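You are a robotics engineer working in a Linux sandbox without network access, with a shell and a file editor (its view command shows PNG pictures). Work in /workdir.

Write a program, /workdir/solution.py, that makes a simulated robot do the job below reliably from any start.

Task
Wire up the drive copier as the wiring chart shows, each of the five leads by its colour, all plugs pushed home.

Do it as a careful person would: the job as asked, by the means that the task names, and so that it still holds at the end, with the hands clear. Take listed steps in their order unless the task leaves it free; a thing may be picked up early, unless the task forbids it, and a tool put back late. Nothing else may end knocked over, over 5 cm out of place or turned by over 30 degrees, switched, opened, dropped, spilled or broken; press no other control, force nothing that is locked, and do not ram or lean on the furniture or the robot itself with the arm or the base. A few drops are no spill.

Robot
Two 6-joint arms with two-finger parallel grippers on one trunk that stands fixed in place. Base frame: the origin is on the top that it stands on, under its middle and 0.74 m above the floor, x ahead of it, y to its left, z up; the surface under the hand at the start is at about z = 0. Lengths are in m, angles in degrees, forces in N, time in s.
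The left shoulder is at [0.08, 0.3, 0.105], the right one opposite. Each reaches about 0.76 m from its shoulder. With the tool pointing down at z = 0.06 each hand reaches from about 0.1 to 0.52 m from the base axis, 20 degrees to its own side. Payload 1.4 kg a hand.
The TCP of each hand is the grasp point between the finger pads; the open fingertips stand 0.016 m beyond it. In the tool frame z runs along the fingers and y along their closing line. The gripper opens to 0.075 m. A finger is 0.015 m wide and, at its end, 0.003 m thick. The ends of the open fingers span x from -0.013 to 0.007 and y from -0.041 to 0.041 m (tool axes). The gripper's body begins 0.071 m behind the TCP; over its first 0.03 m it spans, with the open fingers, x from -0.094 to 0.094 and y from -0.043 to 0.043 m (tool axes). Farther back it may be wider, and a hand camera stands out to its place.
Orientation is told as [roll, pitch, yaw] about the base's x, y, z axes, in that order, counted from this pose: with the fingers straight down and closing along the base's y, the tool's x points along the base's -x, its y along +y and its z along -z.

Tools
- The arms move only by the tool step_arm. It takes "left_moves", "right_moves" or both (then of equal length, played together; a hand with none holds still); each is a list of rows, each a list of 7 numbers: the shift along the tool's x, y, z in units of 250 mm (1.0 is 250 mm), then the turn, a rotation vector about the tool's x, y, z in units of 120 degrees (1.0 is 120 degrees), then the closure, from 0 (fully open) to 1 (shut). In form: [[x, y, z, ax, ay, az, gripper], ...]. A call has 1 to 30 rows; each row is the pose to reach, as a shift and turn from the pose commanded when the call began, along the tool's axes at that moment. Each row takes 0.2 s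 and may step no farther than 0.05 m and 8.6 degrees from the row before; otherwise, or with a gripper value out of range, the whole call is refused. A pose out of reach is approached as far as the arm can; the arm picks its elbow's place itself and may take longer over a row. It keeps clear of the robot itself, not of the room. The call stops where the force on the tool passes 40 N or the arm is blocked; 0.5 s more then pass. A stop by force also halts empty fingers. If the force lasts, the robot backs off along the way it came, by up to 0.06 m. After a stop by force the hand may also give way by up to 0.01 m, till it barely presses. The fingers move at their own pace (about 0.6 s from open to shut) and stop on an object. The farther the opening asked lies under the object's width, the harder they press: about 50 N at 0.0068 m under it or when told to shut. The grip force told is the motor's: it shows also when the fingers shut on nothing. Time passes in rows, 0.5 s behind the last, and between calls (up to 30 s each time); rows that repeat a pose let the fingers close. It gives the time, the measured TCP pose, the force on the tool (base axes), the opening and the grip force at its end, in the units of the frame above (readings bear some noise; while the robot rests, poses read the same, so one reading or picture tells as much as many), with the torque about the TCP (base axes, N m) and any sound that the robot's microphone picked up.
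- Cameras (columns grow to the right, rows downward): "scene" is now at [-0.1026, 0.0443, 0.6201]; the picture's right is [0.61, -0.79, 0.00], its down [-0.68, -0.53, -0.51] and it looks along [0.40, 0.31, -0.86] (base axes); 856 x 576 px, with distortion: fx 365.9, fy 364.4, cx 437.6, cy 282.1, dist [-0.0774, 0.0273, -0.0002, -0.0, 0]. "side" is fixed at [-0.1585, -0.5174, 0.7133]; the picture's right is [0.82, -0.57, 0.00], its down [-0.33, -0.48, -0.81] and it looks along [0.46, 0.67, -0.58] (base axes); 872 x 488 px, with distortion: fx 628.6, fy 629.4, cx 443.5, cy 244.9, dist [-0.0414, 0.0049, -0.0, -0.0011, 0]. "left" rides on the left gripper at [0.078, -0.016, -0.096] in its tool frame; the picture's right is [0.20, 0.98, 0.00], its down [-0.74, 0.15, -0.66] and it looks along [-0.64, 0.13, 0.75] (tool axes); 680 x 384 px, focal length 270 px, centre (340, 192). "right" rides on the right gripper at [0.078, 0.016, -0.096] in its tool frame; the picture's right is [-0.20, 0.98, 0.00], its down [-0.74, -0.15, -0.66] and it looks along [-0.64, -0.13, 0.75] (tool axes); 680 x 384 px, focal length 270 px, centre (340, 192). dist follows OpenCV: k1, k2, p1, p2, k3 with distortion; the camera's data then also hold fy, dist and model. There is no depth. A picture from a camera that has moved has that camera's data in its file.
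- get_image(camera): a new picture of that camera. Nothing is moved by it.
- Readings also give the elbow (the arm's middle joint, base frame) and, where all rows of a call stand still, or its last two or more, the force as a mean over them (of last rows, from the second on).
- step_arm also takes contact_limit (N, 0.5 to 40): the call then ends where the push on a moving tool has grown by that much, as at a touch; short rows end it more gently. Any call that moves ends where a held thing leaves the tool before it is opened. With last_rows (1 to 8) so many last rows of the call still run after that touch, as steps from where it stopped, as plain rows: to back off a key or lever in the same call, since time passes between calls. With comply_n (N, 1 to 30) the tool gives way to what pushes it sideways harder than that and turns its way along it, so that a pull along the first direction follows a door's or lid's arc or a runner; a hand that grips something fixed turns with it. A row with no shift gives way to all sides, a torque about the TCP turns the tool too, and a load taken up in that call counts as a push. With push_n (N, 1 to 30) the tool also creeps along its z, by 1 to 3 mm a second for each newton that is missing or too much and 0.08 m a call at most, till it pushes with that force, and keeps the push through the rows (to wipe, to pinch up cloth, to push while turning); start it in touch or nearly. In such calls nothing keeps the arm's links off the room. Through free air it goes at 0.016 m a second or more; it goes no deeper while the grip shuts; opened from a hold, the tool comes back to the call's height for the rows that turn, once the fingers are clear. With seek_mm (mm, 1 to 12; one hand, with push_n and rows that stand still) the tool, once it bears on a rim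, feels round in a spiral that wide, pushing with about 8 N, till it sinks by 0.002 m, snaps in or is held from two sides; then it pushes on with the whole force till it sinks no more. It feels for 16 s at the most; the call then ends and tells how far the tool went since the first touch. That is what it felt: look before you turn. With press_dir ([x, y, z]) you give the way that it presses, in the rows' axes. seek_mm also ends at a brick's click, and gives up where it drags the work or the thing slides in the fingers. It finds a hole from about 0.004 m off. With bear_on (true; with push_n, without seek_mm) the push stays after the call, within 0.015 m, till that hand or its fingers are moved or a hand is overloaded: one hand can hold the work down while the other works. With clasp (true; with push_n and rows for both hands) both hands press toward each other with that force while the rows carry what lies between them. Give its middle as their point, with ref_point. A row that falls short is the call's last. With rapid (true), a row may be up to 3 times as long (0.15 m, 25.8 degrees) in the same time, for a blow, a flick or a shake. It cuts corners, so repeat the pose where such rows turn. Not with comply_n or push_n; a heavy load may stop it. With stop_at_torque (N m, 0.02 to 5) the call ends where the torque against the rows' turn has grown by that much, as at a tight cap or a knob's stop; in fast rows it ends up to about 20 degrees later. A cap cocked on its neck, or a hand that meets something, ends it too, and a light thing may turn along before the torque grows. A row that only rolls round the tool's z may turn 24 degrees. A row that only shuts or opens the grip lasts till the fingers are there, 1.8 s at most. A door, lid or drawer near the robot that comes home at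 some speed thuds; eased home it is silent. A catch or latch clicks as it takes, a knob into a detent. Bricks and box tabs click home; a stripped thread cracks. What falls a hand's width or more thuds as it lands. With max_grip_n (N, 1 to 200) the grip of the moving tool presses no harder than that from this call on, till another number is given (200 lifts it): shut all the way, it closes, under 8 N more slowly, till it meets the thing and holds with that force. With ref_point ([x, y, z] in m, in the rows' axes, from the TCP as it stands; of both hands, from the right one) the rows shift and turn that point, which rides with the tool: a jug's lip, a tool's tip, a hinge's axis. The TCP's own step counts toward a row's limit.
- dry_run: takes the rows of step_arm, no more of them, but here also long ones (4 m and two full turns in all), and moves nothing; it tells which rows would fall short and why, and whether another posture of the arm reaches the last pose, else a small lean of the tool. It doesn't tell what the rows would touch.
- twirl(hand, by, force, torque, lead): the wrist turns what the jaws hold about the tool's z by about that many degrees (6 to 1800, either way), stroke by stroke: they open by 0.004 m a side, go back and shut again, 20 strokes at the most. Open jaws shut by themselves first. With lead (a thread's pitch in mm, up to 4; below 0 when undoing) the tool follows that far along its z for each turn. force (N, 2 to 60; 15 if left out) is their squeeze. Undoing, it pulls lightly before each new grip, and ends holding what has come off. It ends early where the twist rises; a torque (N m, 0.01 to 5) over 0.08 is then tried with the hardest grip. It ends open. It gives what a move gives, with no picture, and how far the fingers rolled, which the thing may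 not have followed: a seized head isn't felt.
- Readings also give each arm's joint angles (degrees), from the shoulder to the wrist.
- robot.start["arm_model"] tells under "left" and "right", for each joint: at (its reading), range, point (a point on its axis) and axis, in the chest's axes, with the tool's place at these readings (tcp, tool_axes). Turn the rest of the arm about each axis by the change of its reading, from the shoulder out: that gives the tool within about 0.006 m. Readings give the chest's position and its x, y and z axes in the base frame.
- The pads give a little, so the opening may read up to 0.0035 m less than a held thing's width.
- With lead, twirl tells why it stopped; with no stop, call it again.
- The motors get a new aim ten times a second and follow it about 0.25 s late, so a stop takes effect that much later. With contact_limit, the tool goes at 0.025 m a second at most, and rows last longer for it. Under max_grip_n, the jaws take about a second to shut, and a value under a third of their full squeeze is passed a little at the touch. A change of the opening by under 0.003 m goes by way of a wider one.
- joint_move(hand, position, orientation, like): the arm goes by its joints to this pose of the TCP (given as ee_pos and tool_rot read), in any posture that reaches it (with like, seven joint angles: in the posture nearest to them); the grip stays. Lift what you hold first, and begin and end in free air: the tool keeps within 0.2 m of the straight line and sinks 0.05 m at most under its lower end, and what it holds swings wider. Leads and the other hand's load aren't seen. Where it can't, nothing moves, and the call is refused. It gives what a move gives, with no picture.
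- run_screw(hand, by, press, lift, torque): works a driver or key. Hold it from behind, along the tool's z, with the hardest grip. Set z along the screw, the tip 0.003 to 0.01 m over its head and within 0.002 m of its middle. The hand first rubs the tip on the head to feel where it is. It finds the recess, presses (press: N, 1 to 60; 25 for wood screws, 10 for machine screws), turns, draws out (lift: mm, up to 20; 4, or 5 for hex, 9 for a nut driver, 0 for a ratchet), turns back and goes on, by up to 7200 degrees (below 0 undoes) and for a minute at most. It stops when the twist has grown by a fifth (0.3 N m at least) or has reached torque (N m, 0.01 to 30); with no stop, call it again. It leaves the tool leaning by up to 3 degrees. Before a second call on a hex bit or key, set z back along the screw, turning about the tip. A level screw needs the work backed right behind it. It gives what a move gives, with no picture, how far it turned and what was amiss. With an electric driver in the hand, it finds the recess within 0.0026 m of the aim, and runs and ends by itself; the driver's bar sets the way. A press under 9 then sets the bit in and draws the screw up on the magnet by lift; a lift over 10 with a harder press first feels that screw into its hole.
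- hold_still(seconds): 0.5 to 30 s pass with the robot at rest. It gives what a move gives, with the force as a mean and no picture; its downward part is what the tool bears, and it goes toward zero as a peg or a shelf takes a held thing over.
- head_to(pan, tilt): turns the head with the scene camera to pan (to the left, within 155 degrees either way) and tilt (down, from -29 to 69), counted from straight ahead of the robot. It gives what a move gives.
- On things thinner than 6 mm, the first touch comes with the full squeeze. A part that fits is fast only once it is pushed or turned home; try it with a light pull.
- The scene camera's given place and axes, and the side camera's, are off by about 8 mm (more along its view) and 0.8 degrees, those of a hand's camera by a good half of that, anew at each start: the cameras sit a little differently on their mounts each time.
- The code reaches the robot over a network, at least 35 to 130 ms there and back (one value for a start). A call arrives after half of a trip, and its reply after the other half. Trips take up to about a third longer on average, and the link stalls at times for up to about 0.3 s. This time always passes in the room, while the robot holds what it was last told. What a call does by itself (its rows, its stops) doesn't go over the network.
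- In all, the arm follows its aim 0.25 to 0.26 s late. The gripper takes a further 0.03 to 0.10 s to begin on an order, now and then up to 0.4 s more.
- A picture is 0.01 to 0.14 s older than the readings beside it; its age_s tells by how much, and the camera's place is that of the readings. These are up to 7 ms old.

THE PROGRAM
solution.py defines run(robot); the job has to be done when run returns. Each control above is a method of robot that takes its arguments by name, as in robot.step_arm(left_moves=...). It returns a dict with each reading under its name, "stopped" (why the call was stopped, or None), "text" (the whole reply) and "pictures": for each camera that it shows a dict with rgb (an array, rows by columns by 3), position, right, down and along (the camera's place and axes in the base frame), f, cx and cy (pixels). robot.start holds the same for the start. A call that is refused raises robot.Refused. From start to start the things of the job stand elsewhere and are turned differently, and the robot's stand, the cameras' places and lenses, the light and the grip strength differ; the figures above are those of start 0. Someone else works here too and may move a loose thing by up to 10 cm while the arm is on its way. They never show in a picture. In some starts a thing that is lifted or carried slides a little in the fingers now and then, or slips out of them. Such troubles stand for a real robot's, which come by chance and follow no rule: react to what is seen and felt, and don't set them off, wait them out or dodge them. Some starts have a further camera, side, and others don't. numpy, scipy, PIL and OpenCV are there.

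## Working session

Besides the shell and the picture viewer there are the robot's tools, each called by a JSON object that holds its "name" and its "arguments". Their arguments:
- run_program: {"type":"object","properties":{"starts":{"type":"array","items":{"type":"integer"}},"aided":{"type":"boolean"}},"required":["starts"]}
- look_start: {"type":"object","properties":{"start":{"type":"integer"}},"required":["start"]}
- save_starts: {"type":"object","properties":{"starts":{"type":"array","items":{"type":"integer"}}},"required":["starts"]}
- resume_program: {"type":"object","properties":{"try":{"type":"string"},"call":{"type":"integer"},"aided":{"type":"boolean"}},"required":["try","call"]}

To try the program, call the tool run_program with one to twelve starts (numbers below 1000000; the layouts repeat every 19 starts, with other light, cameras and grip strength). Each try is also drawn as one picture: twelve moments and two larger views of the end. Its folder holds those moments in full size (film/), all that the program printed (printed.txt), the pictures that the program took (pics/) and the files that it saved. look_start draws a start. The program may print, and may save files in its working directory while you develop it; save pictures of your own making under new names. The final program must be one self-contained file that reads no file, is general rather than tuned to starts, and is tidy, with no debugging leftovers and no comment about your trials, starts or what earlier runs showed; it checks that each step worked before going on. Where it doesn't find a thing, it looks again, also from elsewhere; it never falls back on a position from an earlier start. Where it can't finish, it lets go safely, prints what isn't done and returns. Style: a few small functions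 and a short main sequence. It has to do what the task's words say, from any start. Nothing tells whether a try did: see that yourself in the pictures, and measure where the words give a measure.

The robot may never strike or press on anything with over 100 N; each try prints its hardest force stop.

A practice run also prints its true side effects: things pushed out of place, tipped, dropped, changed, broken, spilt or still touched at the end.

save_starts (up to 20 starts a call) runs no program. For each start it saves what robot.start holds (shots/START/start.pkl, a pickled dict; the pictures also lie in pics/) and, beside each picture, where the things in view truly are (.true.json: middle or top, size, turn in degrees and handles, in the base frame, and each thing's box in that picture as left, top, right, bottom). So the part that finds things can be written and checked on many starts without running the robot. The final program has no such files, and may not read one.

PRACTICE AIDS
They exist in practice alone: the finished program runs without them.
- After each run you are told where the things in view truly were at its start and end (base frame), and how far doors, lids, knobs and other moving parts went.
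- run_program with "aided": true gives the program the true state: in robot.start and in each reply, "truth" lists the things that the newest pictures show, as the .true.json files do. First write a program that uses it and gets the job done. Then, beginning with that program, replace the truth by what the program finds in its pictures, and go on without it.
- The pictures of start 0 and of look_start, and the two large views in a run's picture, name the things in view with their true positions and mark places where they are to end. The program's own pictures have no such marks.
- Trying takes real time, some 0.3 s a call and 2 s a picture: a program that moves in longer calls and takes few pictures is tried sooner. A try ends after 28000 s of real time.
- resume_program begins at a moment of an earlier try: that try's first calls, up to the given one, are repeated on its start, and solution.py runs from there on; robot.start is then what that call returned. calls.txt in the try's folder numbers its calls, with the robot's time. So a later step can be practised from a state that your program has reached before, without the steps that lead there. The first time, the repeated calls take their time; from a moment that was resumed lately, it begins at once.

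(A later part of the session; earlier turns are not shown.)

{"name": "run_program", "arguments": {"starts": [1901,1904,1908,1909,1905,1903,1913,1917,1902,1914,1916,1912]}}

```text
start 1901: the program ran to its end; ended at 491 s after 478 calls; force stops 0; side effects: none; picture: runs/031_start1901/film.png
truly, at the start (base frame, m): yellow network lead middle [0.334, 0.394, 0.003]; yellow network plug middle [0.333, 0.592, 0.007], turned 0.0 degrees; yellow network plug middle [0.336, 0.196, 0.007], turned -179.0 degrees; red power lead middle [0.293, 0.448, 0.003]; red power plug middle [0.294, 0.646, 0.006], turned -1.0 degrees; red power plug middle [0.29, 0.251, 0.006], turned 179.0 degrees; green data lead middle [0.261, 0.326, 0.003]; green data plug middle [0.253, 0.523, 0.005], turned 3.0 degrees; green data plug middle [0.27, 0.129, 0.005], turned -177.0 degrees; black power lead middle [0.194, 0.44, 0.003]; black power plug middle [0.237, 0.632, 0.006], turned -12.0 degrees; black power plug middle [0.148, 0.248, 0.006], turned 171.0 degrees; blue data lead middle [0.179, 0.276, 0.004]; blue data plug middle [0.161, 0.469, 0.005], turned -8.0 degrees; blue data plug middle [0.211, 0.082, 0.005], turned -175.0 degrees; knurled board screw middle [0.336, -0.272, 0.02], turned -90.0 degrees
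truly, at the end (base frame, m): yellow network lead middle [0.286, 0.248, 0.012]; yellow network plug middle [0.388, 0.321, 0.026], turned -90.0 degrees; yellow network plug middle [0.388, 0.171, 0.026], turned -90.0 degrees; red power lead middle [0.282, 0.447, 0.012]; red power plug middle [0.385, 0.489, 0.026], turned -90.0 degrees; red power plug middle [0.385, 0.435, 0.026], turned -90.0 degrees; green data lead middle [0.281, 0.304, 0.012]; green data plug middle [0.385, 0.359, 0.026], turned -90.0 degrees; green data plug middle [0.385, 0.252, 0.025], turned -90.0 degrees; black power lead middle [0.28, 0.554, 0.013]; black power plug middle [0.385, 0.581, 0.026], turned -90.0 degrees; black power plug middle [0.385, 0.525, 0.026], turned -90.0 degrees; blue data lead middle [0.294, 0.507, 0.014]; blue data plug middle [0.385, 0.618, 0.026], turned -88.0 degrees; blue data plug middle [0.385, 0.397, 0.026], turned -90.0 degrees; knurled board screw middle [0.336, -0.272, 0.02], turned -90.0 degrees

start 1904: the program ran to its end; ended at 460 s after 400 calls; force stops 0; side effects: none; picture: runs/031_start1904/film.png
truly, at the start (base frame, m): yellow network lead middle [0.338, 0.363, 0.004]; yellow network plug middle [0.316, 0.559, 0.007], turned 0.0 degrees; yellow network plug middle [0.353, 0.168, 0.007], turned -178.0 degrees; red power lead middle [0.329, 0.448, 0.003]; red power plug middle [0.36, 0.638, 0.006], turned 2.0 degrees; red power plug middle [0.301, 0.26, 0.006], turned -172.0 degrees; green data lead middle [0.255, 0.364, 0.003]; green data plug middle [0.245, 0.561, 0.005], turned 3.0 degrees; green data plug middle [0.266, 0.167, 0.005], turned -177.0 degrees; black power lead middle [0.176, 0.44, 0.003];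 black power plug middle [0.193, 0.636, 0.006], turned -5.0 degrees; black power plug middle [0.16, 0.243, 0.006], turned 175.0 degrees; blue data lead middle [0.159, 0.325, 0.003]; blue data plug middle [0.164, 0.522, 0.005], turned 1.0 degrees; blue data plug middle [0.144, 0.129, 0.005], turned 175.0 degrees; knurled board screw middle [0.336, -0.272, 0.02], turned -90.0 degrees
truly, at the end (base frame, m): yellow network lead middle [0.286, 0.247, 0.012]; yellow network plug middle [0.388, 0.321, 0.026], turned -90.0 degrees; yellow network plug middle [0.388, 0.171, 0.026], turned -90.0 degrees; red power lead middle [0.343, 0.422, 0.011]; red power plug middle [0.385, 0.489, 0.026], turned -90.0 degrees; red power plug middle [0.385, 0.434, 0.026], turned -85.0 degrees; green data lead middle [0.281, 0.304, 0.013]; green data plug middle [0.385, 0.359, 0.026], turned -90.0 degrees; green data plug middle [0.385, 0.252, 0.026], turned -90.0 degrees; black power lead middle [0.284, 0.531, 0.012]; black power plug middle [0.385, 0.58, 0.026], turned -88.0 degrees; black power plug middle [0.385, 0.525, 0.025], turned -90.0 degrees; blue data lead middle [0.295, 0.508, 0.019]; blue data plug middle [0.385, 0.397, 0.026], turned -90.0 degrees; knurled board screw middle [0.336, -0.272, 0.02], turned -90.0 degrees; new board middle [0.366, -0.22, 0.021], turned -90.0 degrees

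start 1908: the program ran to its end; ended at 505 s after 424 calls; force stops 0; side effects: none; picture: runs/031_start1908/film.png
truly, at the start (base frame, m): yellow network lead middle [0.328, 0.301, 0.003]; yellow network plug middle [0.313, 0.498, 0.007], turned 4.0 degrees; yellow network plug middle [0.343, 0.103, 0.007], turned -176.0 degrees; red power lead middle [0.346, 0.43, 0.003]; red power plug middle [0.333, 0.627, 0.006], turned 3.0 degrees; red power plug middle [0.357, 0.233, 0.006], turned -177.0 degrees; green data lead middle [0.24, 0.268, 0.003]; green data plug middle [0.24, 0.465, 0.005], turned -1.0 degrees; green data plug middle [0.243, 0.071, 0.005], turned -179.0 degrees; black power lead middle [0.189, 0.45, 0.004]; black power plug middle [0.169, 0.646, 0.006], turned 5.0 degrees; black power plug middle [0.204, 0.254, 0.006], turned -179.0 degrees; blue data lead middle [0.216, 0.449, 0.003]; blue data plug middle [0.271, 0.638, 0.005], turned -18.0 degrees; blue data plug middle [0.158, 0.261, 0.005], turned 164.0 degrees; knurled board screw middle [0.336, -0.272, 0.02], turned -90.0 degrees
truly, at the end (base frame, m): yellow network lead middle [0.286, 0.248, 0.013]; yellow network plug middle [0.388, 0.321, 0.026], turned -90.0 degrees; yellow network plug middle [0.388, 0.171, 0.026], turned -90.0 degrees; red power lead middle [0.281, 0.454, 0.013]; red power plug middle [0.385, 0.489, 0.026], turned -90.0 degrees; red power plug middle [0.385, 0.435, 0.026], turned -90.0 degrees; green data lead middle [0.281, 0.303, 0.013]; green data plug middle [0.385, 0.359, 0.026], turned -90.0 degrees; green data plug middle [0.385, 0.252, 0.026], turned -90.0 degrees; black power lead middle [0.28, 0.551, 0.012]; black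 power plug middle [0.385, 0.581, 0.026], turned -90.0 degrees; black power plug middle [0.385, 0.525, 0.026], turned -90.0 degrees; blue data lead middle [0.295, 0.505, 0.011]; blue data plug middle [0.385, 0.397, 0.026], turned -90.0 degrees; knurled board screw middle [0.336, -0.272, 0.02], turned -90.0 degrees; new board middle [0.366, -0.22, 0.021], turned -90.0 degrees

start 1909: the program ran to its end; ended at 464 s after 396 calls; force stops 0; side effects: none; picture: runs/031_start1909/film.png
truly, at the start (base frame, m): yellow network lead middle [0.354, 0.456, 0.003]; yellow network plug middle [0.35, 0.654, 0.007], turned 1.0 degrees; yellow network plug middle [0.358, 0.258, 0.007], turned -179.0 degrees; red power lead middle [0.306, 0.382, 0.003]; red power plug middle [0.315, 0.579, 0.006], turned -1.0 degrees; red power plug middle [0.305, 0.185, 0.006], turned 179.0 degrees; green data lead middle [0.299, 0.29, 0.004]; green data plug middle [0.335, 0.482, 0.005], turned -3.0 degrees; green data plug middle [0.251, 0.1, 0.005], turned 171.0 degrees; black power lead middle [0.188, 0.442, 0.003]; black power plug middle [0.144, 0.635, 0.006], turned 13.0 degrees; black power plug middle [0.232, 0.25, 0.006], turned -167.0 degrees; blue data lead middle [0.172, 0.343, 0.003]; blue data plug middle [0.187, 0.539, 0.005], turned -5.0 degrees; blue data plug middle [0.156, 0.146, 0.005], turned 175.0 degrees; new board middle [0.366, -0.22, 0.021], turned -90.0 degrees
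truly, at the end (base frame, m): yellow network lead middle [0.286, 0.248, 0.013]; yellow network plug middle [0.388, 0.321, 0.026], turned -90.0 degrees; yellow network plug middle [0.388, 0.171, 0.026], turned -90.0 degrees; red power lead middle [0.294, 0.428, 0.01]; red power plug middle [0.385, 0.489, 0.026], turned -90.0 degrees; red power plug middle [0.385, 0.435, 0.026], turned -90.0 degrees; green data lead middle [0.281, 0.304, 0.013]; green data plug middle [0.385, 0.359, 0.026], turned -90.0 degrees; green data plug middle [0.385, 0.252, 0.026], turned -90.0 degrees; black power lead middle [0.28, 0.557, 0.013]; black power plug middle [0.385, 0.581, 0.026], turned -90.0 degrees; black power plug middle [0.385, 0.525, 0.026], turned -90.0 degrees; blue data lead middle [0.295, 0.506, 0.012]; blue data plug middle [0.385, 0.397, 0.026], turned -90.0 degrees; new board middle [0.366, -0.22, 0.021], turned -90.0 degrees; knurled board screw middle [0.403, -0.168, 0.02], turned -90.0 degrees

start 1905: the program ran to its end; ended at 1400 s after 1479 calls; force stops 0; side effects: none; picture: runs/031_start1905/film.png
truly, at the start (base frame, m): yellow network lead middle [0.339, 0.355, 0.004]; yellow network plug middle [0.327, 0.551, 0.007], turned -6.0 degrees; yellow network plug middle [0.362, 0.159, 0.007], turned -177.0 degrees; red power lead middle [0.327, 0.431, 0.003]; red power plug middle [0.363, 0.613, 0.006], turned 15.0 degrees; red power plug middle [0.301, 0.247, 0.006], turned -172.0 degrees; green data lead middle [0.246, 0.325, 0.003]; green data plug middle [0.253, 0.521, 0.005], turned -2.0 degrees; green data plug middle [0.24, 0.127, 0.005], turned 178.0 degrees; black power lead middle [0.211, 0.445, 0.003];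 black power plug middle [0.203, 0.642, 0.006], turned 2.0 degrees; black power plug middle [0.219, 0.248, 0.006], turned -178.0 degrees; blue data lead middle [0.143, 0.357, 0.003]; blue data plug middle [0.1, 0.55, 0.005], turned 12.0 degrees; blue data plug middle [0.184, 0.165, 0.005], turned -168.0 degrees; knurled board screw middle [0.336, -0.272, 0.02], turned -90.0 degrees
truly, at the end (base frame, m): yellow network lead middle [0.305, 0.292, 0.013]; yellow network plug middle [0.334, 0.315, 0.017], turned -22.0 degrees; yellow network plug middle [0.388, 0.171, 0.026], turned -91.0 degrees; red power lead middle [0.314, 0.422, 0.022]; red power plug middle [0.385, 0.489, 0.026], turned 38.0 degrees; red power plug middle [0.385, 0.434, 0.026], turned -87.0 degrees; green data lead middle [0.281, 0.301, 0.013]; green data plug middle [0.385, 0.359, 0.025], turned -90.0 degrees; green data plug middle [0.385, 0.252, 0.026], turned -90.0 degrees; black power lead middle [0.283, 0.527, 0.011]; black power plug middle [0.385, 0.58, 0.026], turned -87.0 degrees; black power plug middle [0.385, 0.525, 0.025], turned -90.0 degrees; blue data lead middle [0.285, 0.412, 0.021]; blue data plug middle [0.272, 0.577, 0.006], turned -26.0 degrees; blue data plug middle [0.383, 0.393, 0.027], turned -79.0 degrees; knurled board screw middle [0.336, -0.272, 0.02], turned -90.0 degrees
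Not done: the blue plug is not home in socket 1 from the left.
Not done: the blue plug is not home in socket 6 from the left.
Not done: the yellow plug is not home in socket 8 from the left.

start 1903: the program ran to its end; ended at 440 s after 396 calls; force stops 0; side effects: none; picture: runs/031_start1903/film.png
truly, at the start (base frame, m): yellow network lead middle [0.321, 0.323, 0.003]; yellow network plug middle [0.339, 0.52, 0.007], turned -8.0 degrees; yellow network plug middle [0.317, 0.125, 0.007], turned -179.0 degrees; red power lead middle [0.302, 0.425, 0.003]; red power plug middle [0.317, 0.622, 0.006], turned -4.0 degrees; red power plug middle [0.286, 0.229, 0.006], turned 176.0 degrees; green data lead middle [0.243, 0.387, 0.003]; green data plug middle [0.256, 0.584, 0.005], turned -4.0 degrees; green data plug middle [0.232, 0.19, 0.005], turned 176.0 degrees; black power lead middle [0.198, 0.452, 0.003]; black power plug middle [0.185, 0.649, 0.006], turned 4.0 degrees; black power plug middle [0.21, 0.255, 0.006], turned -176.0 degrees; blue data lead middle [0.147, 0.445, 0.003]; blue data plug middle [0.121, 0.64, 0.005], turned 8.0 degrees; blue data plug middle [0.172, 0.25, 0.005], turned -172.0 degrees; knurled board screw middle [0.336, -0.272, 0.02], turned -90.0 degrees
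truly, at the end (base frame, m): yellow network lead middle [0.286, 0.247, 0.012]; yellow network plug middle [0.388, 0.321, 0.026], turned -90.0 degrees; yellow network plug middle [0.388, 0.171, 0.026], turned -90.0 degrees; red power lead middle [0.281, 0.45, 0.012]; red power plug middle [0.385, 0.489, 0.026], turned -90.0 degrees; red power plug middle [0.385, 0.435, 0.026], turned -90.0 degrees; green data lead middle [0.281, 0.303, 0.013]; green data plug middle [0.385, 0.359, 0.026], turned -90.0 degrees; green data plug middle [0.385, 0.252, 0.026], turned -90.0 degrees; black power lead middle [0.281, 0.541, 0.012]; black power plug middle [0.385, 0.581, 0.026], turned -90.0 degrees; black power plug middle [0.385, 0.525, 0.026], turned -90.0 degrees; blue data lead middle [0.294, 0.506, 0.017]; blue data plug middle [0.385, 0.618, 0.026], turned -88.0 degrees; blue data plug middle [0.385, 0.397, 0.026], turned -90.0 degrees; knurled board screw middle [0.336, -0.272, 0.02], turned -90.0 degrees

start 1913: the program ran to its end; ended at 448 s after 402 calls; force stops 0; side effects: none; picture: runs/031_start1913/film.png
truly, at the start (base frame, m): yellow network lead middle [0.339, 0.3, 0.003]; yellow network plug middle [0.341, 0.498, 0.007], turned -3.0 degrees; yellow network plug middle [0.344, 0.102, 0.007], turned -178.0 degrees; red power lead middle [0.297, 0.356, 0.003]; red power plug middle [0.289, 0.553, 0.006], turned 2.0 degrees; red power plug middle [0.305, 0.16, 0.006], turned -173.0 degrees; green data lead middle [0.258, 0.326, 0.003]; green data plug middle [0.25, 0.522, 0.005], turned 2.0 degrees; green data plug middle [0.267, 0.129, 0.005], turned -178.0 degrees; black power lead middle [0.323, 0.423, 0.003];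 black power plug middle [0.338, 0.62, 0.006], turned -4.0 degrees; black power plug middle [0.311, 0.227, 0.006], turned 179.0 degrees; blue data lead middle [0.187, 0.441, 0.003]; blue data plug middle [0.204, 0.637, 0.005], turned -5.0 degrees; blue data plug middle [0.168, 0.245, 0.005], turned 175.0 degrees; knurled board screw middle [0.336, -0.272, 0.02], turned -90.0 degrees
truly, at the end (base frame, m): yellow network lead middle [0.286, 0.247, 0.012]; yellow network plug middle [0.388, 0.321, 0.026], turned -90.0 degrees; yellow network plug middle [0.388, 0.171, 0.026], turned -90.0 degrees; red power lead middle [0.285, 0.437, 0.012]; red power plug middle [0.385, 0.489, 0.026], turned -90.0 degrees; red power plug middle [0.385, 0.435, 0.026], turned -90.0 degrees; green data lead middle [0.281, 0.303, 0.012]; green data plug middle [0.385, 0.359, 0.026], turned -90.0 degrees; green data plug middle [0.385, 0.252, 0.025], turned -90.0 degrees; black power lead middle [0.304, 0.506, 0.012]; black power plug middle [0.385, 0.58, 0.026], turned -87.0 degrees; black power plug middle [0.385, 0.525, 0.026], turned -90.0 degrees; blue data lead middle [0.294, 0.506, 0.014]; blue data plug middle [0.385, 0.618, 0.026], turned -88.0 degrees; blue data plug middle [0.385, 0.397, 0.026], turned -90.0 degrees; knurled board screw middle [0.336, -0.272, 0.02], turned -90.0 degrees

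start 1917: the program ran to its end; ended at 455 s after 375 calls; force stops 0; side effects: none; picture: runs/031_start1917/film.png
truly, at the start (base frame, m): yellow network lead middle [0.348, 0.416, 0.003]; yellow network plug middle [0.345, 0.614, 0.007], turned 1.0 degrees; yellow network plug middle [0.35, 0.218, 0.007], turned -179.0 degrees; red power lead middle [0.333, 0.323, 0.003]; red power plug middle [0.315, 0.519, 0.006], turned 9.0 degrees; red power plug middle [0.333, 0.126, 0.006], turned 179.0 degrees; green data lead middle [0.233, 0.366, 0.003]; green data plug middle [0.243, 0.562, 0.005], turned -3.0 degrees; green data plug middle [0.224, 0.169, 0.005], turned 176.0 degrees; black power lead middle [0.193, 0.435, 0.003]; black power plug middle [0.17, 0.631, 0.006], turned 7.0 degrees; black power plug middle [0.217, 0.24, 0.006], turned -173.0 degrees; blue data lead middle [0.168, 0.27, 0.003]; blue data plug middle [0.211, 0.462, 0.005], turned -15.0 degrees; blue data plug middle [0.134, 0.076, 0.005], turned 170.0 degrees; knurled board screw middle [0.336, -0.272, 0.02], turned -90.0 degrees
truly, at the end (base frame, m): yellow network lead middle [0.286, 0.247, 0.012]; yellow network plug middle [0.388, 0.321, 0.026], turned -90.0 degrees; yellow network plug middle [0.388, 0.171, 0.026], turned -90.0 degrees; red power lead middle [0.284, 0.441, 0.012]; red power plug middle [0.385, 0.489, 0.025], turned -90.0 degrees; red power plug middle [0.385, 0.435, 0.026], turned -90.0 degrees; green data lead middle [0.281, 0.303, 0.013]; green data plug middle [0.385, 0.359, 0.026], turned -90.0 degrees; green data plug middle [0.385, 0.252, 0.026], turned -90.0 degrees; black power lead middle [0.283, 0.536, 0.013]; black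 power plug middle [0.385, 0.581, 0.026], turned -90.0 degrees; black power plug middle [0.385, 0.525, 0.026], turned -90.0 degrees; blue data lead middle [0.295, 0.507, 0.014]; blue data plug middle [0.385, 0.619, 0.026], turned -89.0 degrees; blue data plug middle [0.385, 0.397, 0.026], turned -90.0 degrees; knurled board screw middle [0.336, -0.272, 0.02], turned -90.0 degrees

start 1902: the program ran to its end; ended at 498 s after 411 calls; force stops 0; side effects: none; picture: runs/031_start1902/film.png
truly, at the start (base frame, m): yellow network lead middle [0.344, 0.349, 0.003]; yellow network plug middle [0.359, 0.546, 0.007], turned 4.0 degrees; yellow network plug middle [0.313, 0.155, 0.007], turned 177.0 degrees; red power lead middle [0.333, 0.428, 0.004]; red power plug middle [0.306, 0.623, 0.006], turned 5.0 degrees; red power plug middle [0.346, 0.232, 0.006], turned -180.0 degrees; green data lead middle [0.251, 0.337, 0.003]; green data plug middle [0.246, 0.533, 0.005], turned 2.0 degrees; green data plug middle [0.258, 0.14, 0.005], turned -178.0 degrees; black power lead middle [0.2, 0.434, 0.003]; black power plug middle [0.172, 0.63, 0.006], turned 8.0 degrees; black power plug middle [0.228, 0.239, 0.006], turned -172.0 degrees; blue data lead middle [0.177, 0.343, 0.003]; blue data plug middle [0.17, 0.54, 0.005], turned 2.0 degrees; blue data plug middle [0.182, 0.146, 0.005], turned -178.0 degrees; knurled board screw middle [0.336, -0.272, 0.02], turned -90.0 degrees
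truly, at the end (base frame, m): yellow network lead middle [0.286, 0.247, 0.013]; yellow network plug middle [0.388, 0.321, 0.026], turned -90.0 degrees; yellow network plug middle [0.388, 0.171, 0.026], turned -90.0 degrees; red power lead middle [0.281, 0.449, 0.012]; red power plug middle [0.385, 0.489, 0.026], turned -90.0 degrees; red power plug middle [0.385, 0.435, 0.026], turned -90.0 degrees; green data lead middle [0.281, 0.303, 0.013]; green data plug middle [0.385, 0.359, 0.026], turned -90.0 degrees; green data plug middle [0.385, 0.252, 0.026], turned -90.0 degrees; black power lead middle [0.28, 0.55, 0.011]; black power plug middle [0.385, 0.581, 0.026], turned -90.0 degrees; black power plug middle [0.385, 0.525, 0.026], turned -90.0 degrees; blue data lead middle [0.294, 0.507, 0.017]; blue data plug middle [0.385, 0.618, 0.026], turned -89.0 degrees; blue data plug middle [0.385, 0.397, 0.026], turned -90.0 degrees; knurled board screw middle [0.336, -0.272, 0.02], turned -90.0 degrees

start 1914: the program ran to its end; ended at 447 s after 382 calls; force stops 0; side effects: none; picture: runs/031_start1914/film.png
truly, at the start (base frame, m): yellow network lead middle [0.347, 0.344, 0.003]; yellow network plug middle [0.363, 0.541, 0.007], turned 2.0 degrees; yellow network plug middle [0.332, 0.147, 0.007], turned -178.0 degrees; red power lead middle [0.337, 0.421, 0.003]; red power plug middle [0.325, 0.617, 0.006], turned 6.0 degrees; red power plug middle [0.362, 0.229, 0.006], turned -160.0 degrees; green data lead middle [0.243, 0.315, 0.003]; green data plug middle [0.24, 0.512, 0.005], turned 1.0 degrees; green data plug middle [0.246, 0.118, 0.005], turned 178.0 degrees; black power lead middle [0.252, 0.439, 0.004];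 black power plug middle [0.271, 0.635, 0.006], turned -4.0 degrees; black power plug middle [0.212, 0.247, 0.006], turned 162.0 degrees; blue data lead middle [0.149, 0.346, 0.003]; blue data plug middle [0.18, 0.54, 0.005], turned -9.0 degrees; blue data plug middle [0.116, 0.152, 0.005], turned 171.0 degrees; knurled board screw middle [0.336, -0.272, 0.02], turned -90.0 degrees
truly, at the end (base frame, m): yellow network lead middle [0.286, 0.247, 0.012]; yellow network plug middle [0.388, 0.321, 0.026], turned -90.0 degrees; yellow network plug middle [0.388, 0.171, 0.026], turned -90.0 degrees; red power lead middle [0.284, 0.444, 0.012]; red power plug middle [0.385, 0.489, 0.026], turned -90.0 degrees; red power plug middle [0.385, 0.435, 0.026], turned -90.0 degrees; green data lead middle [0.281, 0.304, 0.012]; green data plug middle [0.385, 0.359, 0.026], turned -90.0 degrees; green data plug middle [0.385, 0.252, 0.026], turned -90.0 degrees; black power lead middle [0.28, 0.554, 0.011]; black power plug middle [0.385, 0.581, 0.026], turned -90.0 degrees; black power plug middle [0.385, 0.525, 0.026], turned -90.0 degrees; blue data lead middle [0.294, 0.506, 0.016]; blue data plug middle [0.385, 0.618, 0.026], turned -88.0 degrees; blue data plug middle [0.385, 0.397, 0.025], turned -90.0 degrees; knurled board screw middle [0.336, -0.272, 0.02], turned -90.0 degrees

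start 1916: the program ran to its end; ended at 442 s after 383 calls; force stops 0; side effects: none; picture: runs/031_start1916/film.png
truly, at the start (base frame, m): yellow network lead middle [0.339, 0.43, 0.003]; yellow network plug middle [0.349, 0.628, 0.007], turned -1.0 degrees; yellow network plug middle [0.303, 0.238, 0.007], turned 162.0 degrees; red power lead middle [0.354, 0.313, 0.003]; red power plug middle [0.365, 0.51, 0.006], turned -4.0 degrees; red power plug middle [0.339, 0.116, 0.006], turned 176.0 degrees; green data lead middle [0.27, 0.36, 0.003]; green data plug middle [0.256, 0.556, 0.007], turned 5.0 degrees; green data plug middle [0.287, 0.164, 0.005], turned -174.0 degrees; black power lead middle [0.241, 0.437, 0.003]; black power plug middle [0.254, 0.634, 0.006], turned -6.0 degrees; black power plug middle [0.231, 0.24, 0.006], turned 177.0 degrees; blue data lead middle [0.188, 0.314, 0.003]; blue data plug middle [0.192, 0.511, 0.005], turned -1.0 degrees; blue data plug middle [0.182, 0.117, 0.005], turned 179.0 degrees; knurled board screw middle [0.336, -0.272, 0.02], turned -90.0 degrees
truly, at the end (base frame, m): yellow network lead middle [0.286, 0.248, 0.013]; yellow network plug middle [0.388, 0.321, 0.026], turned -90.0 degrees; yellow network plug middle [0.388, 0.171, 0.026], turned -90.0 degrees; red power lead middle [0.287, 0.483, 0.012]; red power plug middle [0.385, 0.489, 0.026], turned -90.0 degrees; red power plug middle [0.385, 0.435, 0.026], turned -90.0 degrees; green data lead middle [0.281, 0.304, 0.012]; green data plug middle [0.385, 0.359, 0.026], turned -90.0 degrees; green data plug middle [0.385, 0.252, 0.026], turned -90.0 degrees; black power lead middle [0.29, 0.525, 0.012]; black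 power plug middle [0.385, 0.581, 0.026], turned -90.0 degrees; black power plug middle [0.385, 0.525, 0.026], turned -90.0 degrees; blue data lead middle [0.294, 0.507, 0.017]; blue data plug middle [0.385, 0.618, 0.026], turned -88.0 degrees; blue data plug middle [0.385, 0.397, 0.026], turned -90.0 degrees; knurled board screw middle [0.336, -0.272, 0.02], turned -90.0 degrees

start 1912: the program ran to its end; ended at 451 s after 397 calls; force stops 0; side effects: none; picture: runs/031_start1912/film.png
truly, at the start (base frame, m): yellow network lead middle [0.36, 0.35, 0.003]; yellow network plug middle [0.36, 0.548, 0.007], turned 0.0 degrees; yellow network plug middle [0.36, 0.152, 0.007], turned 180.0 degrees; red power lead middle [0.276, 0.426, 0.003]; red power plug middle [0.261, 0.623, 0.006], turned 4.0 degrees; red power plug middle [0.289, 0.229, 0.006], turned -176.0 degrees; green data lead middle [0.238, 0.322, 0.003]; green data plug middle [0.25, 0.518, 0.005], turned -3.0 degrees; green data plug middle [0.227, 0.125, 0.005], turned 177.0 degrees; black power lead middle [0.219, 0.407, 0.003]; black power plug middle [0.218, 0.604, 0.006], turned 0.0 degrees; black power plug middle [0.22, 0.21, 0.006], turned -180.0 degrees; blue data lead middle [0.175, 0.411, 0.003]; blue data plug middle [0.178, 0.608, 0.005], turned -1.0 degrees; blue data plug middle [0.17, 0.214, 0.005], turned 179.0 degrees; knurled board screw middle [0.336, -0.272, 0.02], turned -90.0 degrees
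truly, at the end (base frame, m): yellow network lead middle [0.286, 0.247, 0.013]; yellow network plug middle [0.388, 0.321, 0.026], turned -90.0 degrees; yellow network plug middle [0.388, 0.171, 0.026], turned -90.0 degrees; red power lead middle [0.282, 0.446, 0.012]; red power plug middle [0.385, 0.489, 0.026], turned -90.0 degrees; red power plug middle [0.385, 0.435, 0.026], turned -90.0 degrees; green data lead middle [0.281, 0.303, 0.013]; green data plug middle [0.385, 0.359, 0.026], turned -90.0 degrees; green data plug middle [0.385, 0.252, 0.026], turned -90.0 degrees; black power lead middle [0.28, 0.552, 0.012]; black power plug middle [0.385, 0.581, 0.026], turned -90.0 degrees; black power plug middle [0.385, 0.525, 0.026], turned -90.0 degrees; blue data lead middle [0.294, 0.506, 0.017]; blue data plug middle [0.385, 0.618, 0.026], turned -88.0 degrees; blue data plug middle [0.385, 0.397, 0.026], turned -90.0 degrees; knurled board screw middle [0.336, -0.272, 0.02], turned -90.0 degrees
```

```bash
cd /workdir && cmp solution.py release1.py && echo same && ls runs | tail -20 && cat runs/031_start1905/printed.txt && wc -l src/*.py
```

```text
same
028_start58
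028_start65
028_start74
028_start77
029_start58
029_start61
029_start65
029_start77
031_start1901
031_start1902
031_start1903
031_start1904
031_start1905
031_start1908
031_start1909
031_start1912
031_start1913
031_start1914
031_start1916
031_start1917
Not done: the blue plug is not home in socket 1 from the left.
Not done: the blue plug is not home in socket 6 from the left.
Not done: the yellow plug is not home in socket 8 from the left.
  146 src/a_base.py
  190 src/b_arm.py
  235 src/c_calib.py
  113 src/d_plugs.py
   81 src/e_motion.py
  160 src/f_pick.py
  137 src/g_insert.py
  103 src/z_main.py
 1165 total
```

View /workdir/runs/031_start1905/film.png

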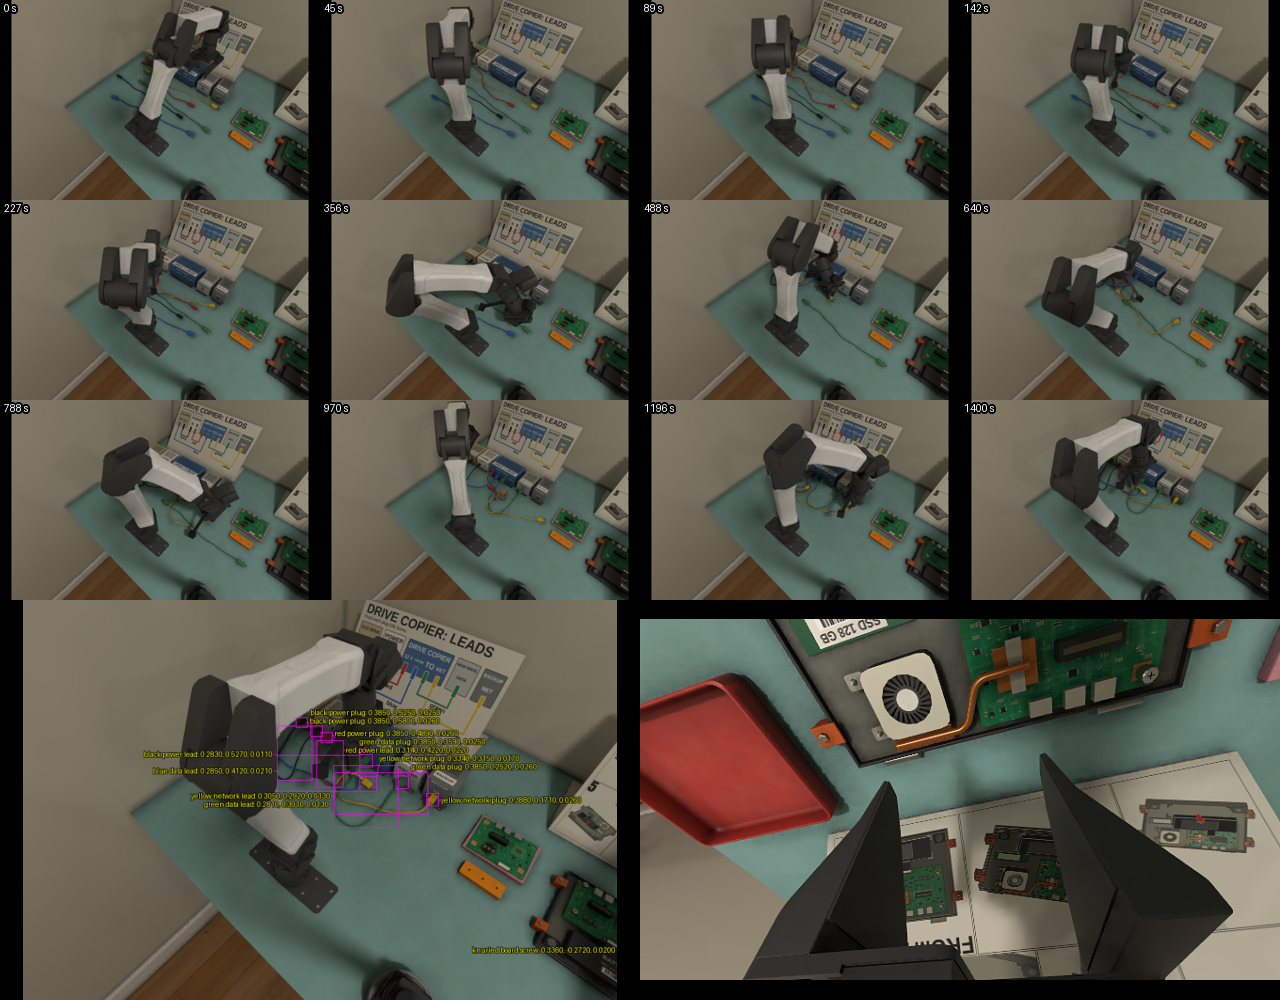

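```bash
cd /workdir && cat src/a_base.py src/b_arm.py src/e_motion.py
```

```text
"""Wire up the drive copier with the left arm, guided by its hand camera."""
import re
from contextlib import suppress
from dataclasses import dataclass
from itertools import product

import cv2
import numpy as np
from numpy.linalg import inv, norm
from scipy import ndimage
from scipy.optimize import least_squares
from scipy.spatial.transform import Rotation

MM = 0.001

# The sockets from left to right: the lead that the chart gives each, and its distance from the first.
CHART = ["blue", "black", "black", "red", "red", "blue", "green", "yellow", "green", "yellow"]
SOCKET_SPACING = np.array([0, 38, 94, 130, 184, 222, 260, 298, 367, 448]) * MM
SOCKET_HEIGHT = 25 * MM

# Length, width and height of a plug's body and of its metal nose.
DATA = np.array([[27.5, 17, 10], [9, 12, 4.5]]) * MM
POWER = np.array([[27.5, 12, 12], [9, 5.5, 5.5]]) * MM
NETWORK = np.array([[26.5, 15, 13], [12, 11.7, 8]]) * MM
LEAD_LENGTH = 0.4
SHAPE = {"blue": DATA, "green": DATA, "black": POWER, "red": POWER, "yellow": NETWORK}


class Trouble(Exception):
    """A step did not work."""


class OutOfReach(Trouble):
    """The arm cannot get to a pose."""


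# ---------------------------------------------------------------- geometry

def frame(rotation, position=(0, 0, 0)):
    matrix = np.eye(4)
    matrix[:3, :3], matrix[:3, 3] = rotation, position
    return matrix


def pose(position=(0, 0, 0), yaw=0, pitch=0, roll=0):
    return frame(Rotation.from_euler("xyz", [roll, pitch, yaw], degrees=True).as_matrix(), position)


def motion(vector):
    """The transform for a shift (mm) and a rotation vector (degrees)."""
    return frame(cv2.Rodrigues(np.radians(vector[3:6]))[0], np.asarray(vector[:3]) * MM)


def difference(first, second):
    """The motion vector that leads from the first pose to the second."""
    step = inv(first) @ second
    return np.r_[step[:3, 3] / MM, Rotation.from_matrix(step[:3, :3]).as_rotvec(degrees=True)]


def apply(transform, points):
    return np.asarray(points) @ transform[:3, :3].T + transform[:3, 3]


def heading(transform):
    return np.degrees(np.arctan2(transform[1, 0], transform[0, 0]))


def angles(transform):
    """Yaw, pitch and roll."""
    return Rotation.from_matrix(transform[:3, :3]).as_euler("xyz", degrees=True)[::-1]


def raised(transform, height):
    return pose([0, 0, height]) @ transform


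def cross(first, second):
    """Whether two lines on the table, each given by its ends, cross."""
    (a, b), (c, d) = first[:, :2], second[:, :2]
    return np.all(abs(np.linalg.lstsq(np.c_[b - a, c - d], c - a, rcond=None)[0] - 0.5) < 0.5)


def tame(residuals):
    """Let large residuals count for little in a least-squares fit."""
    return np.sign(residuals) * np.sqrt(np.log1p(residuals ** 2))


# The hand's frame lies at the fingertips' lowest edge, with x along a held plug and z up. The tool
# leans back in it, so that the fingers' sloping fronts stay clear of the boxes.
LEAN = 35
TOOL_DOWN = frame(np.diag([-1, 1, -1]))
TOOL_TO_HAND = pose([6.8 * MM, 0, 15.8 * MM]) @ inv(pose(pitch=-LEAN) @ TOOL_DOWN)
FULL_OPENING = 0.0752
AJAR = 7 * MM  # an opening that leaves the view free and pinches no cable
FINGER_EDGES = np.array([[[6.8, 2.7, 15.7], [6.8, 7.5, -11]], [[6.8, 7.5, -11], [7.2, 18.5, -38]],
                         [[-45, 1.9, -30], [-5.9, -0.6, 14]], [[6.8, 1.5, 15.7], [6.8, 2.1, 15.7]]]) * MM


@dataclass
class View:
    """A picture of the hand camera, and where the arm was."""
    rgb: np.ndarray
    focal: float
    centre: np.ndarray
    joints: np.ndarray
    opening: float
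    hand: np.ndarray
    mount: np.ndarray

    @property
    def camera(self):
        return self.hand @ self.mount

    def project(self, points, camera=None):
        local = apply(inv(self.camera if camera is None else camera), points)
        return local[..., :2] / np.maximum(local[..., 2:], MM) * self.focal + self.centre

    def rays(self, pixels):
        """Unit directions, in the camera's axes."""
        rays = np.c_[(pixels - self.centre) / self.focal, np.ones(len(pixels))]
        return rays / norm(rays, axis=1, keepdims=True)

    def on_level(self, pixels, height):
        camera = self.camera
        rays = self.rays(pixels) @ camera[:3, :3].T
        return camera[:3, 3] + rays * (height - camera[2, 3]) / np.minimum(rays[:, 2:], -0.01)

    def unhidden(self, margin=5):
        """The mask of the pixels that the gripper does not cover."""
        mask = np.ones(self.rgb.shape[:2], np.uint8)
        camera = TOOL_TO_HAND @ self.mount
        root = np.array([[20, 0, -68], [20, 27, -68], [-85, 2, -68]]) * MM
        tip = np.r_[FINGER_EDGES[0], FINGER_EDGES[2], [[7.5 * MM, 0, 15.7 * MM]]]
        for side, part in product((-1, 1), (tip, np.r_[FINGER_EDGES[1], tip[2:], root])):
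            outline = self.project((part + [0, self.opening / 2, 0]) * [1, side, 1], camera)
            cv2.fillConvexPoly(mask, cv2.convexHull(np.int32(outline.round())), 0)
        mask[int(self.project([[0.02, 0, -0.066]], camera)[0, 1]):] = 0
        return cv2.erode(mask, np.ones((margin, margin), np.uint8))

    def sample(self, points):
        """The colours seen at a grid of points, and where they are in sight."""
        pixels = np.float32(self.project(points))
        return (cv2.remap(self.rgb, pixels, None, cv2.INTER_CUBIC, borderMode=cv2.BORDER_REPLICATE),
                cv2.remap(self.unhidden(), pixels, None, cv2.INTER_NEAREST) > 0)


# ---------------------------------------------------------------- the arm

FRICTION_LAG = np.array([0.3, 0.35, 0.55, 0.38, 0.38, 0.3])  # about how far each joint trails its command
BASE_PLAY = 0.14
STIFFNESS = np.array([80, 80, 80, 10, 10, 10])  # N m per radian


def outstretched(swing, twist):
    """Joint angles that hold the hand well away from the arm's base."""
    return np.array([swing, 10, 105, 55, 90, twist])


class Arm:
    """The left arm, with the corrections that turn its readings into true poses."""

    def __init__(self, robot):
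        self.robot = robot
        model, chest = robot.start["arm_model"]["left"], np.array(robot.start["chest position"])
        self.rest, points, axes, self.limits = (np.delete(model[key], 2, 0) for key in ("at", "point", "axis", "range"))
        self.points, self.axes = points + chest, axes / norm(axes, axis=1, keepdims=True)
        self.rest_tool = frame(Rotation.from_matrix(np.transpose(model["tool_axes"])).as_matrix(), model["tcp"] + chest)
        self.offsets, self.base, self.to_hand = np.zeros(6), np.eye(4), TOOL_TO_HAND
        self.play, self.joints, self.lag, self.sag = np.zeros(6), self.rest, FRICTION_LAG.copy(), np.zeros(6)
        self.held, self.snapped = None, False
        self.read(robot.start)
        self.command, self.in_step, self.opening = self.tool, False, FULL_OPENING
        picture = robot.start["pictures"]["left"]
        axes = Rotation.from_matrix(np.c_[picture["right"], picture["down"], picture["along"]]).as_matrix()
        self.mount = inv(self.tool @ TOOL_TO_HAND) @ frame(axes, picture["position"])

    def call(self, control, **arguments):
        try:
            return getattr(self.robot, control)(**arguments)
        except self.robot.Refused as refusal:
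            raise Trouble(refusal) from refusal

    def read(self, reply):
        self.reply = reply
        self.snapped |= "snap" in reply["text"]
        self.tool = pose(reply["left_ee_pos"], *reply["left_tool_rot"][::-1]) @ TOOL_DOWN
        rounded = np.delete(reply["left_joint angles"], 2)
        joints = self.invert(self.tool, rounded)
        joints = rounded if joints is None else (joints + rounded) / 2
        self.play[0] = np.clip(self.play[0] + self.joints[0] - joints[0], -BASE_PLAY, BASE_PLAY)
        self.joints = joints

    def links(self, joints):
        """How each link has moved from its rest."""
        moved = [np.eye(4)]
        for axis, point, angle in zip(self.axes, self.points, np.radians(joints - self.rest)):
            turn = cv2.Rodrigues(axis * angle)[0]
            moved.append(moved[-1] @ frame(turn, point - turn @ point))
        return np.array(moved[1:])

    def hinges(self, links):
        """Each joint's axis, and a point on it."""
        axes, points = (np.einsum("nij,nj->ni", links[:, :3, :3], each) for each in (self.axes, self.points))
        return axes, points + links[:, :3, 3]

    def invert(self, tool, joints):
        """The joint angles at which the tool reads as this pose, or None."""
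        for _ in range(40):
            links = self.links(joints)
            now = links[-1] @ self.rest_tool
            error = np.r_[tool[:3, 3] - now[:3, 3], cv2.Rodrigues(tool[:3, :3] @ now[:3, :3].T)[0].ravel()]
            if abs(error).max() < 2e-5:
                return joints
            axes, points = self.hinges(links)
            step = np.degrees(np.linalg.lstsq(np.c_[np.cross(axes, now[:3, 3] - points), axes].T, error, rcond=None)[0])
            joints = joints + step / max(1, abs(step).max() / 15)
        return None

    def hand_at(self, joints):
        return self.base @ self.tool_at(joints + self.offsets) @ self.to_hand

    @property
    def hand(self):
        return self.hand_at(self.joints + self.play)

    def solve(self, hand):
        """The joint angles that bring the hand to this pose, or None."""
        tool = inv(self.base) @ hand @ inv(self.to_hand)
        x, y, _ = tool[:3, 3] - self.points[0]
        bearing = np.degrees(np.arctan2(y, x))
        twist = (heading(hand) - bearing + 180) % 360 - 180
        joints = self.invert(tool, outstretched(-bearing, twist))
        if joints is None:
            return None
        joints = joints - self.offsets
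        return joints if np.all((joints > self.limits[:, 0] + 1.5) & (joints < self.limits[:, 1] - 1.5)) else None

    def tool_at(self, joints):
        return self.links(joints)[-1] @ self.rest_tool

    def rows(self, commands):
        closure = float(np.clip(1 - self.opening / FULL_OPENING, 0, 1))
        steps = np.array([difference(self.command, tool) for tool in commands])
        for before, turn in zip(steps[:, 3:], steps[1:, 3:]):
            if norm(turn - before) > 240:  # past a half turn, keep going the same way round
                turn *= 1 - 360 / norm(turn)
        return [[*(step / np.repeat([250, 120], 3)).tolist(), closure] for step in steps]

    def reaches(self, *goals):
        """Whether the hand can go through these poses, however it gets to the first."""
        route = [self.solve(goal) for goal in goals]
        if any(joints is None for joints in route):
            return False
        lead_in = [outstretched(*turns) for turns in np.linspace(self.joints, route[0], 4)[:, [0, -1]]]
        verdict = self.call("dry_run", left_moves=self.rows(map(self.tool_at, lead_in + route)))["text"]
        return all(int(row) <= len(lead_in) for row in re.findall(r"\d+", verdict.split("(")[0]))

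    def restart(self, goal):
        """Go to a pose in free air by an absolute command, so that the commanded pose is known exactly."""
        joints = self.solve(goal)
        tool = self.tool_at(joints)
        self.read(self.call("joint_move", hand="left", position=tool[:3, 3].tolist(), like=np.insert(joints, 2, 0).tolist(),
                            orientation=angles(tool @ TOOL_DOWN)[::-1].tolist()))
        self.command, self.in_step = tool, True

    def send(self, commands):
        """Command the tool through these poses."""
        for first in range(0, len(commands), 30):
            batch = commands[first:first + 30]
            self.read(self.call("step_arm", left_moves=self.rows(batch)))
            self.command = batch[-1]
            D.sent(self)  #D
            if self.reply["stopped"] or "out of reach" in self.reply["text"]:
                self.command, self.in_step = self.tool, False
                raise Trouble(self.reply["stopped"]) if self.reply["stopped"] else OutOfReach("the arm fell short")

    def follow(self, route, stride):
        """Command the joints through these angles, the tool going stride mm a row."""
        commands = [self.command]
        for joints in route:
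            start = commands[-1]
            step = difference(start, self.tool_at(joints))
            count = int(max(norm(step[:3]) / stride, norm(step[3:]) / 8)) + 1
            commands += [start @ motion(step * row / count) for row in range(1, count + 1)]
        self.send(commands[1:])

    def move(self, *goals, stride=25):
        """Take the hand through these poses. The joints' lag and sag are made good, and learned from what is left."""
        route = [self.joints + self.play] + [self.solve(goal) for goal in goals]
        if any(joints is None for joints in route):
            raise OutOfReach("a pose is out of reach")
        ways = np.diff(route, axis=0)
        senses = np.clip(ways / 0.12, -1, 1)
        self.follow(route[1:] + self.sag + (self.lag + np.eye(6)[0] * BASE_PLAY) * senses, stride)
        left = route[-1] - self.joints - self.play
        if self.in_step and abs(left).max() < 1:
            left = left.clip(-0.4, 0.4) * (abs(ways[-1]) > 0.6)
            self.lag += 0.05 * left * senses[-1]
            self.sag += 0.1 * left

    def press(self, goal, point, push, forces):
        """Hold the hand at a pose, and spring the joints so that they push at a point with one force after another."""
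        joints = self.solve(goal)
        if joints is None:
            raise OutOfReach("the socket is out of reach")
        axes, points = self.hinges(self.base @ self.links(joints + self.offsets))
        spring = np.degrees(np.cross(axes, point - points) @ push / STIFFNESS)
        try:
            self.follow([joints + self.sag + spring * force for force in forces], stride=25)
        except Trouble as stop:
            if "blocked" not in str(stop):
                raise

    def settle(self, goal, tolerance, tries=5):
        """Move the hand until it reads within the tolerance (mm, along its axes) of the goal."""
        for _ in range(tries):
            error = abs(difference(goal, self.hand))
            if np.all(error[:3] < tolerance) and error[3:].max() < 1.5:
                break
            if error[:3].max() > 8:
                raise Trouble("something holds the hand back")
            self.move(goal, stride=3)

    def grip(self, opening):
        self.opening = opening
        self.send([self.command] * 4)
        return self.reply["left_opening"]

    def look(self):
        picture = self.call("get_image", camera="left")["pictures"]["left"]
        view = View(np.ascontiguousarray(picture["rgb"]), picture["f"], np.array([picture["cx"], picture["cy"]]) - 0.5,
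                    self.joints + self.play, self.reply["left_opening"], self.hand, self.mount)
        D.view(view)  #D
        return view


# ---------------------------------------------------------------- moving about

WALL = 0.074  # the room between the first socket and the wall
LANE = -0.11  # the free way along the row, between the boxes and the arm's base
BOX_HEIGHT = 0.075
ARM_FOOT = np.array([0.05, 0.11])  # how far the plate that the arm stands on extends from its axis
HOVER = 0.045
# The corners of the fingers, the gripper's body and the camera, in the hand's frame.
GRIPPER = apply(inv(TOOL_TO_HAND), MM * np.array([
    *product((0,), (-16, 16), (10,)), *product((7,), (-31, 31), (-38,)),
    *product((-94, 30), (-43, 43), (-71,)), *product((60, 96), (-41, 9), (-80, -115))]))


def past_wall(arm, sockets, hand):
    """How far the wrist's housing or the gripper would stand beyond the wall."""
    joints = arm.solve(hand)
    if joints is None:
        return np.inf
    axes, points = arm.hinges(inv(sockets.row) @ arm.base @ arm.links(joints + arm.offsets))
    housing = points[4, 1] + 0.0475 * axes[4, 1] + 0.031 * np.sqrt(1 - axes[4, 1] ** 2)
    return max(housing, apply(inv(sockets.row) @ hand, GRIPPER)[:, 1].max()) - WALL


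def in_boxes(sockets, hand):
    x, y, z = apply(inv(sockets.row) @ hand, GRIPPER).T
    return np.any((x > -2 * MM) & (z < BOX_HEIGHT) & (y > HOLES[-1, 1] - 0.05))


def has_room(arm, sockets, hand):
    """Whether the hand can come down to a pose, clear of the boxes, the wall and the arm's own base."""
    if in_boxes(sockets, hand) or past_wall(arm, sockets, hand) > 0:
        return False
    inward = pose((arm.points[0] - hand[:3, 3]) * [0.04, 0.04, 0]) @ hand
    return arm.reaches(raised(inward, max(0, HOVER + 5 * MM - hand[2, 3])), raised(inward, 0.015), inward, hand)


def coordinates(arm, hand):
    """Position, yaw, pitch and roll, with the yaw as near to the arm's bearing as can be."""
    bearing = np.degrees(np.arctan2(*(hand[:3, 3] - arm.points[0])[1::-1]))
    yaw, pitch, roll = angles(hand)
    return np.r_[hand[:3, 3], (yaw - bearing + 180) % 360 - 180 + bearing, pitch, roll]


def way_to(arm, sockets, goal, berth):
    """Poses that lead up from the hand and along the lane to above a goal, giving the arm's base some berth."""
    first, last = (coordinates(arm, raised(hand, max(0, HOVER - hand[2, 3]))) for hand in (arm.hand, goal))
    distance = norm(last[:2] - first[:2])
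    route = []
    for share in np.linspace(0, 1, 2 + int(max(distance / 0.045, abs(last[3] - first[3]) / 15))):
        here, midway = first + share * (last - first), min(1, 4 * share, 4 - 4 * share)
        swerve = np.clip(distance / 0.1 - 0.7, 0, 1) * (LANE - apply(inv(sockets.row), here[:3])[0])
        here[:3] += sockets.row[:3, 0] * (midway * swerve + min(1, 4 - 4 * share) * berth)
        excess = past_wall(arm, sockets, pose(here[:3], *here[3:]))
        if excess < np.inf:
            route.append(pose(here[:3] - sockets.row[:3, 1] * max(0, excess + 0.05 * min(share, 1 - share)), *here[3:]))
    return route


def regain_step(arm, sockets, goal):
    """After a stop, get into free air on the way to a goal, and restart the arm there."""
    for hand in way_to(arm, sockets, goal, 0.02):
        if arm.reaches(hand, raised(hand, 0.01)):
            arm.move(hand)
            arm.restart(raised(hand, 0.01))
            return


def travel(arm, sockets, goal):
    """Take the hand up, along the lane and down to a pose."""
    for berth in (0, 0.015, 0.03, 0.05):
        with suppress(OutOfReach):
            if not arm.in_step:
                regain_step(arm, sockets, goal)
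            route = way_to(arm, sockets, goal, berth)
            if not any(in_boxes(sockets, hand) for hand in route if berth) and arm.reaches(*route, goal):
                D.log("NOTE berth", berth) if berth else 0  #D
                arm.move(*route, goal)
                return
    raise OutOfReach("there is no way to a pose")
```

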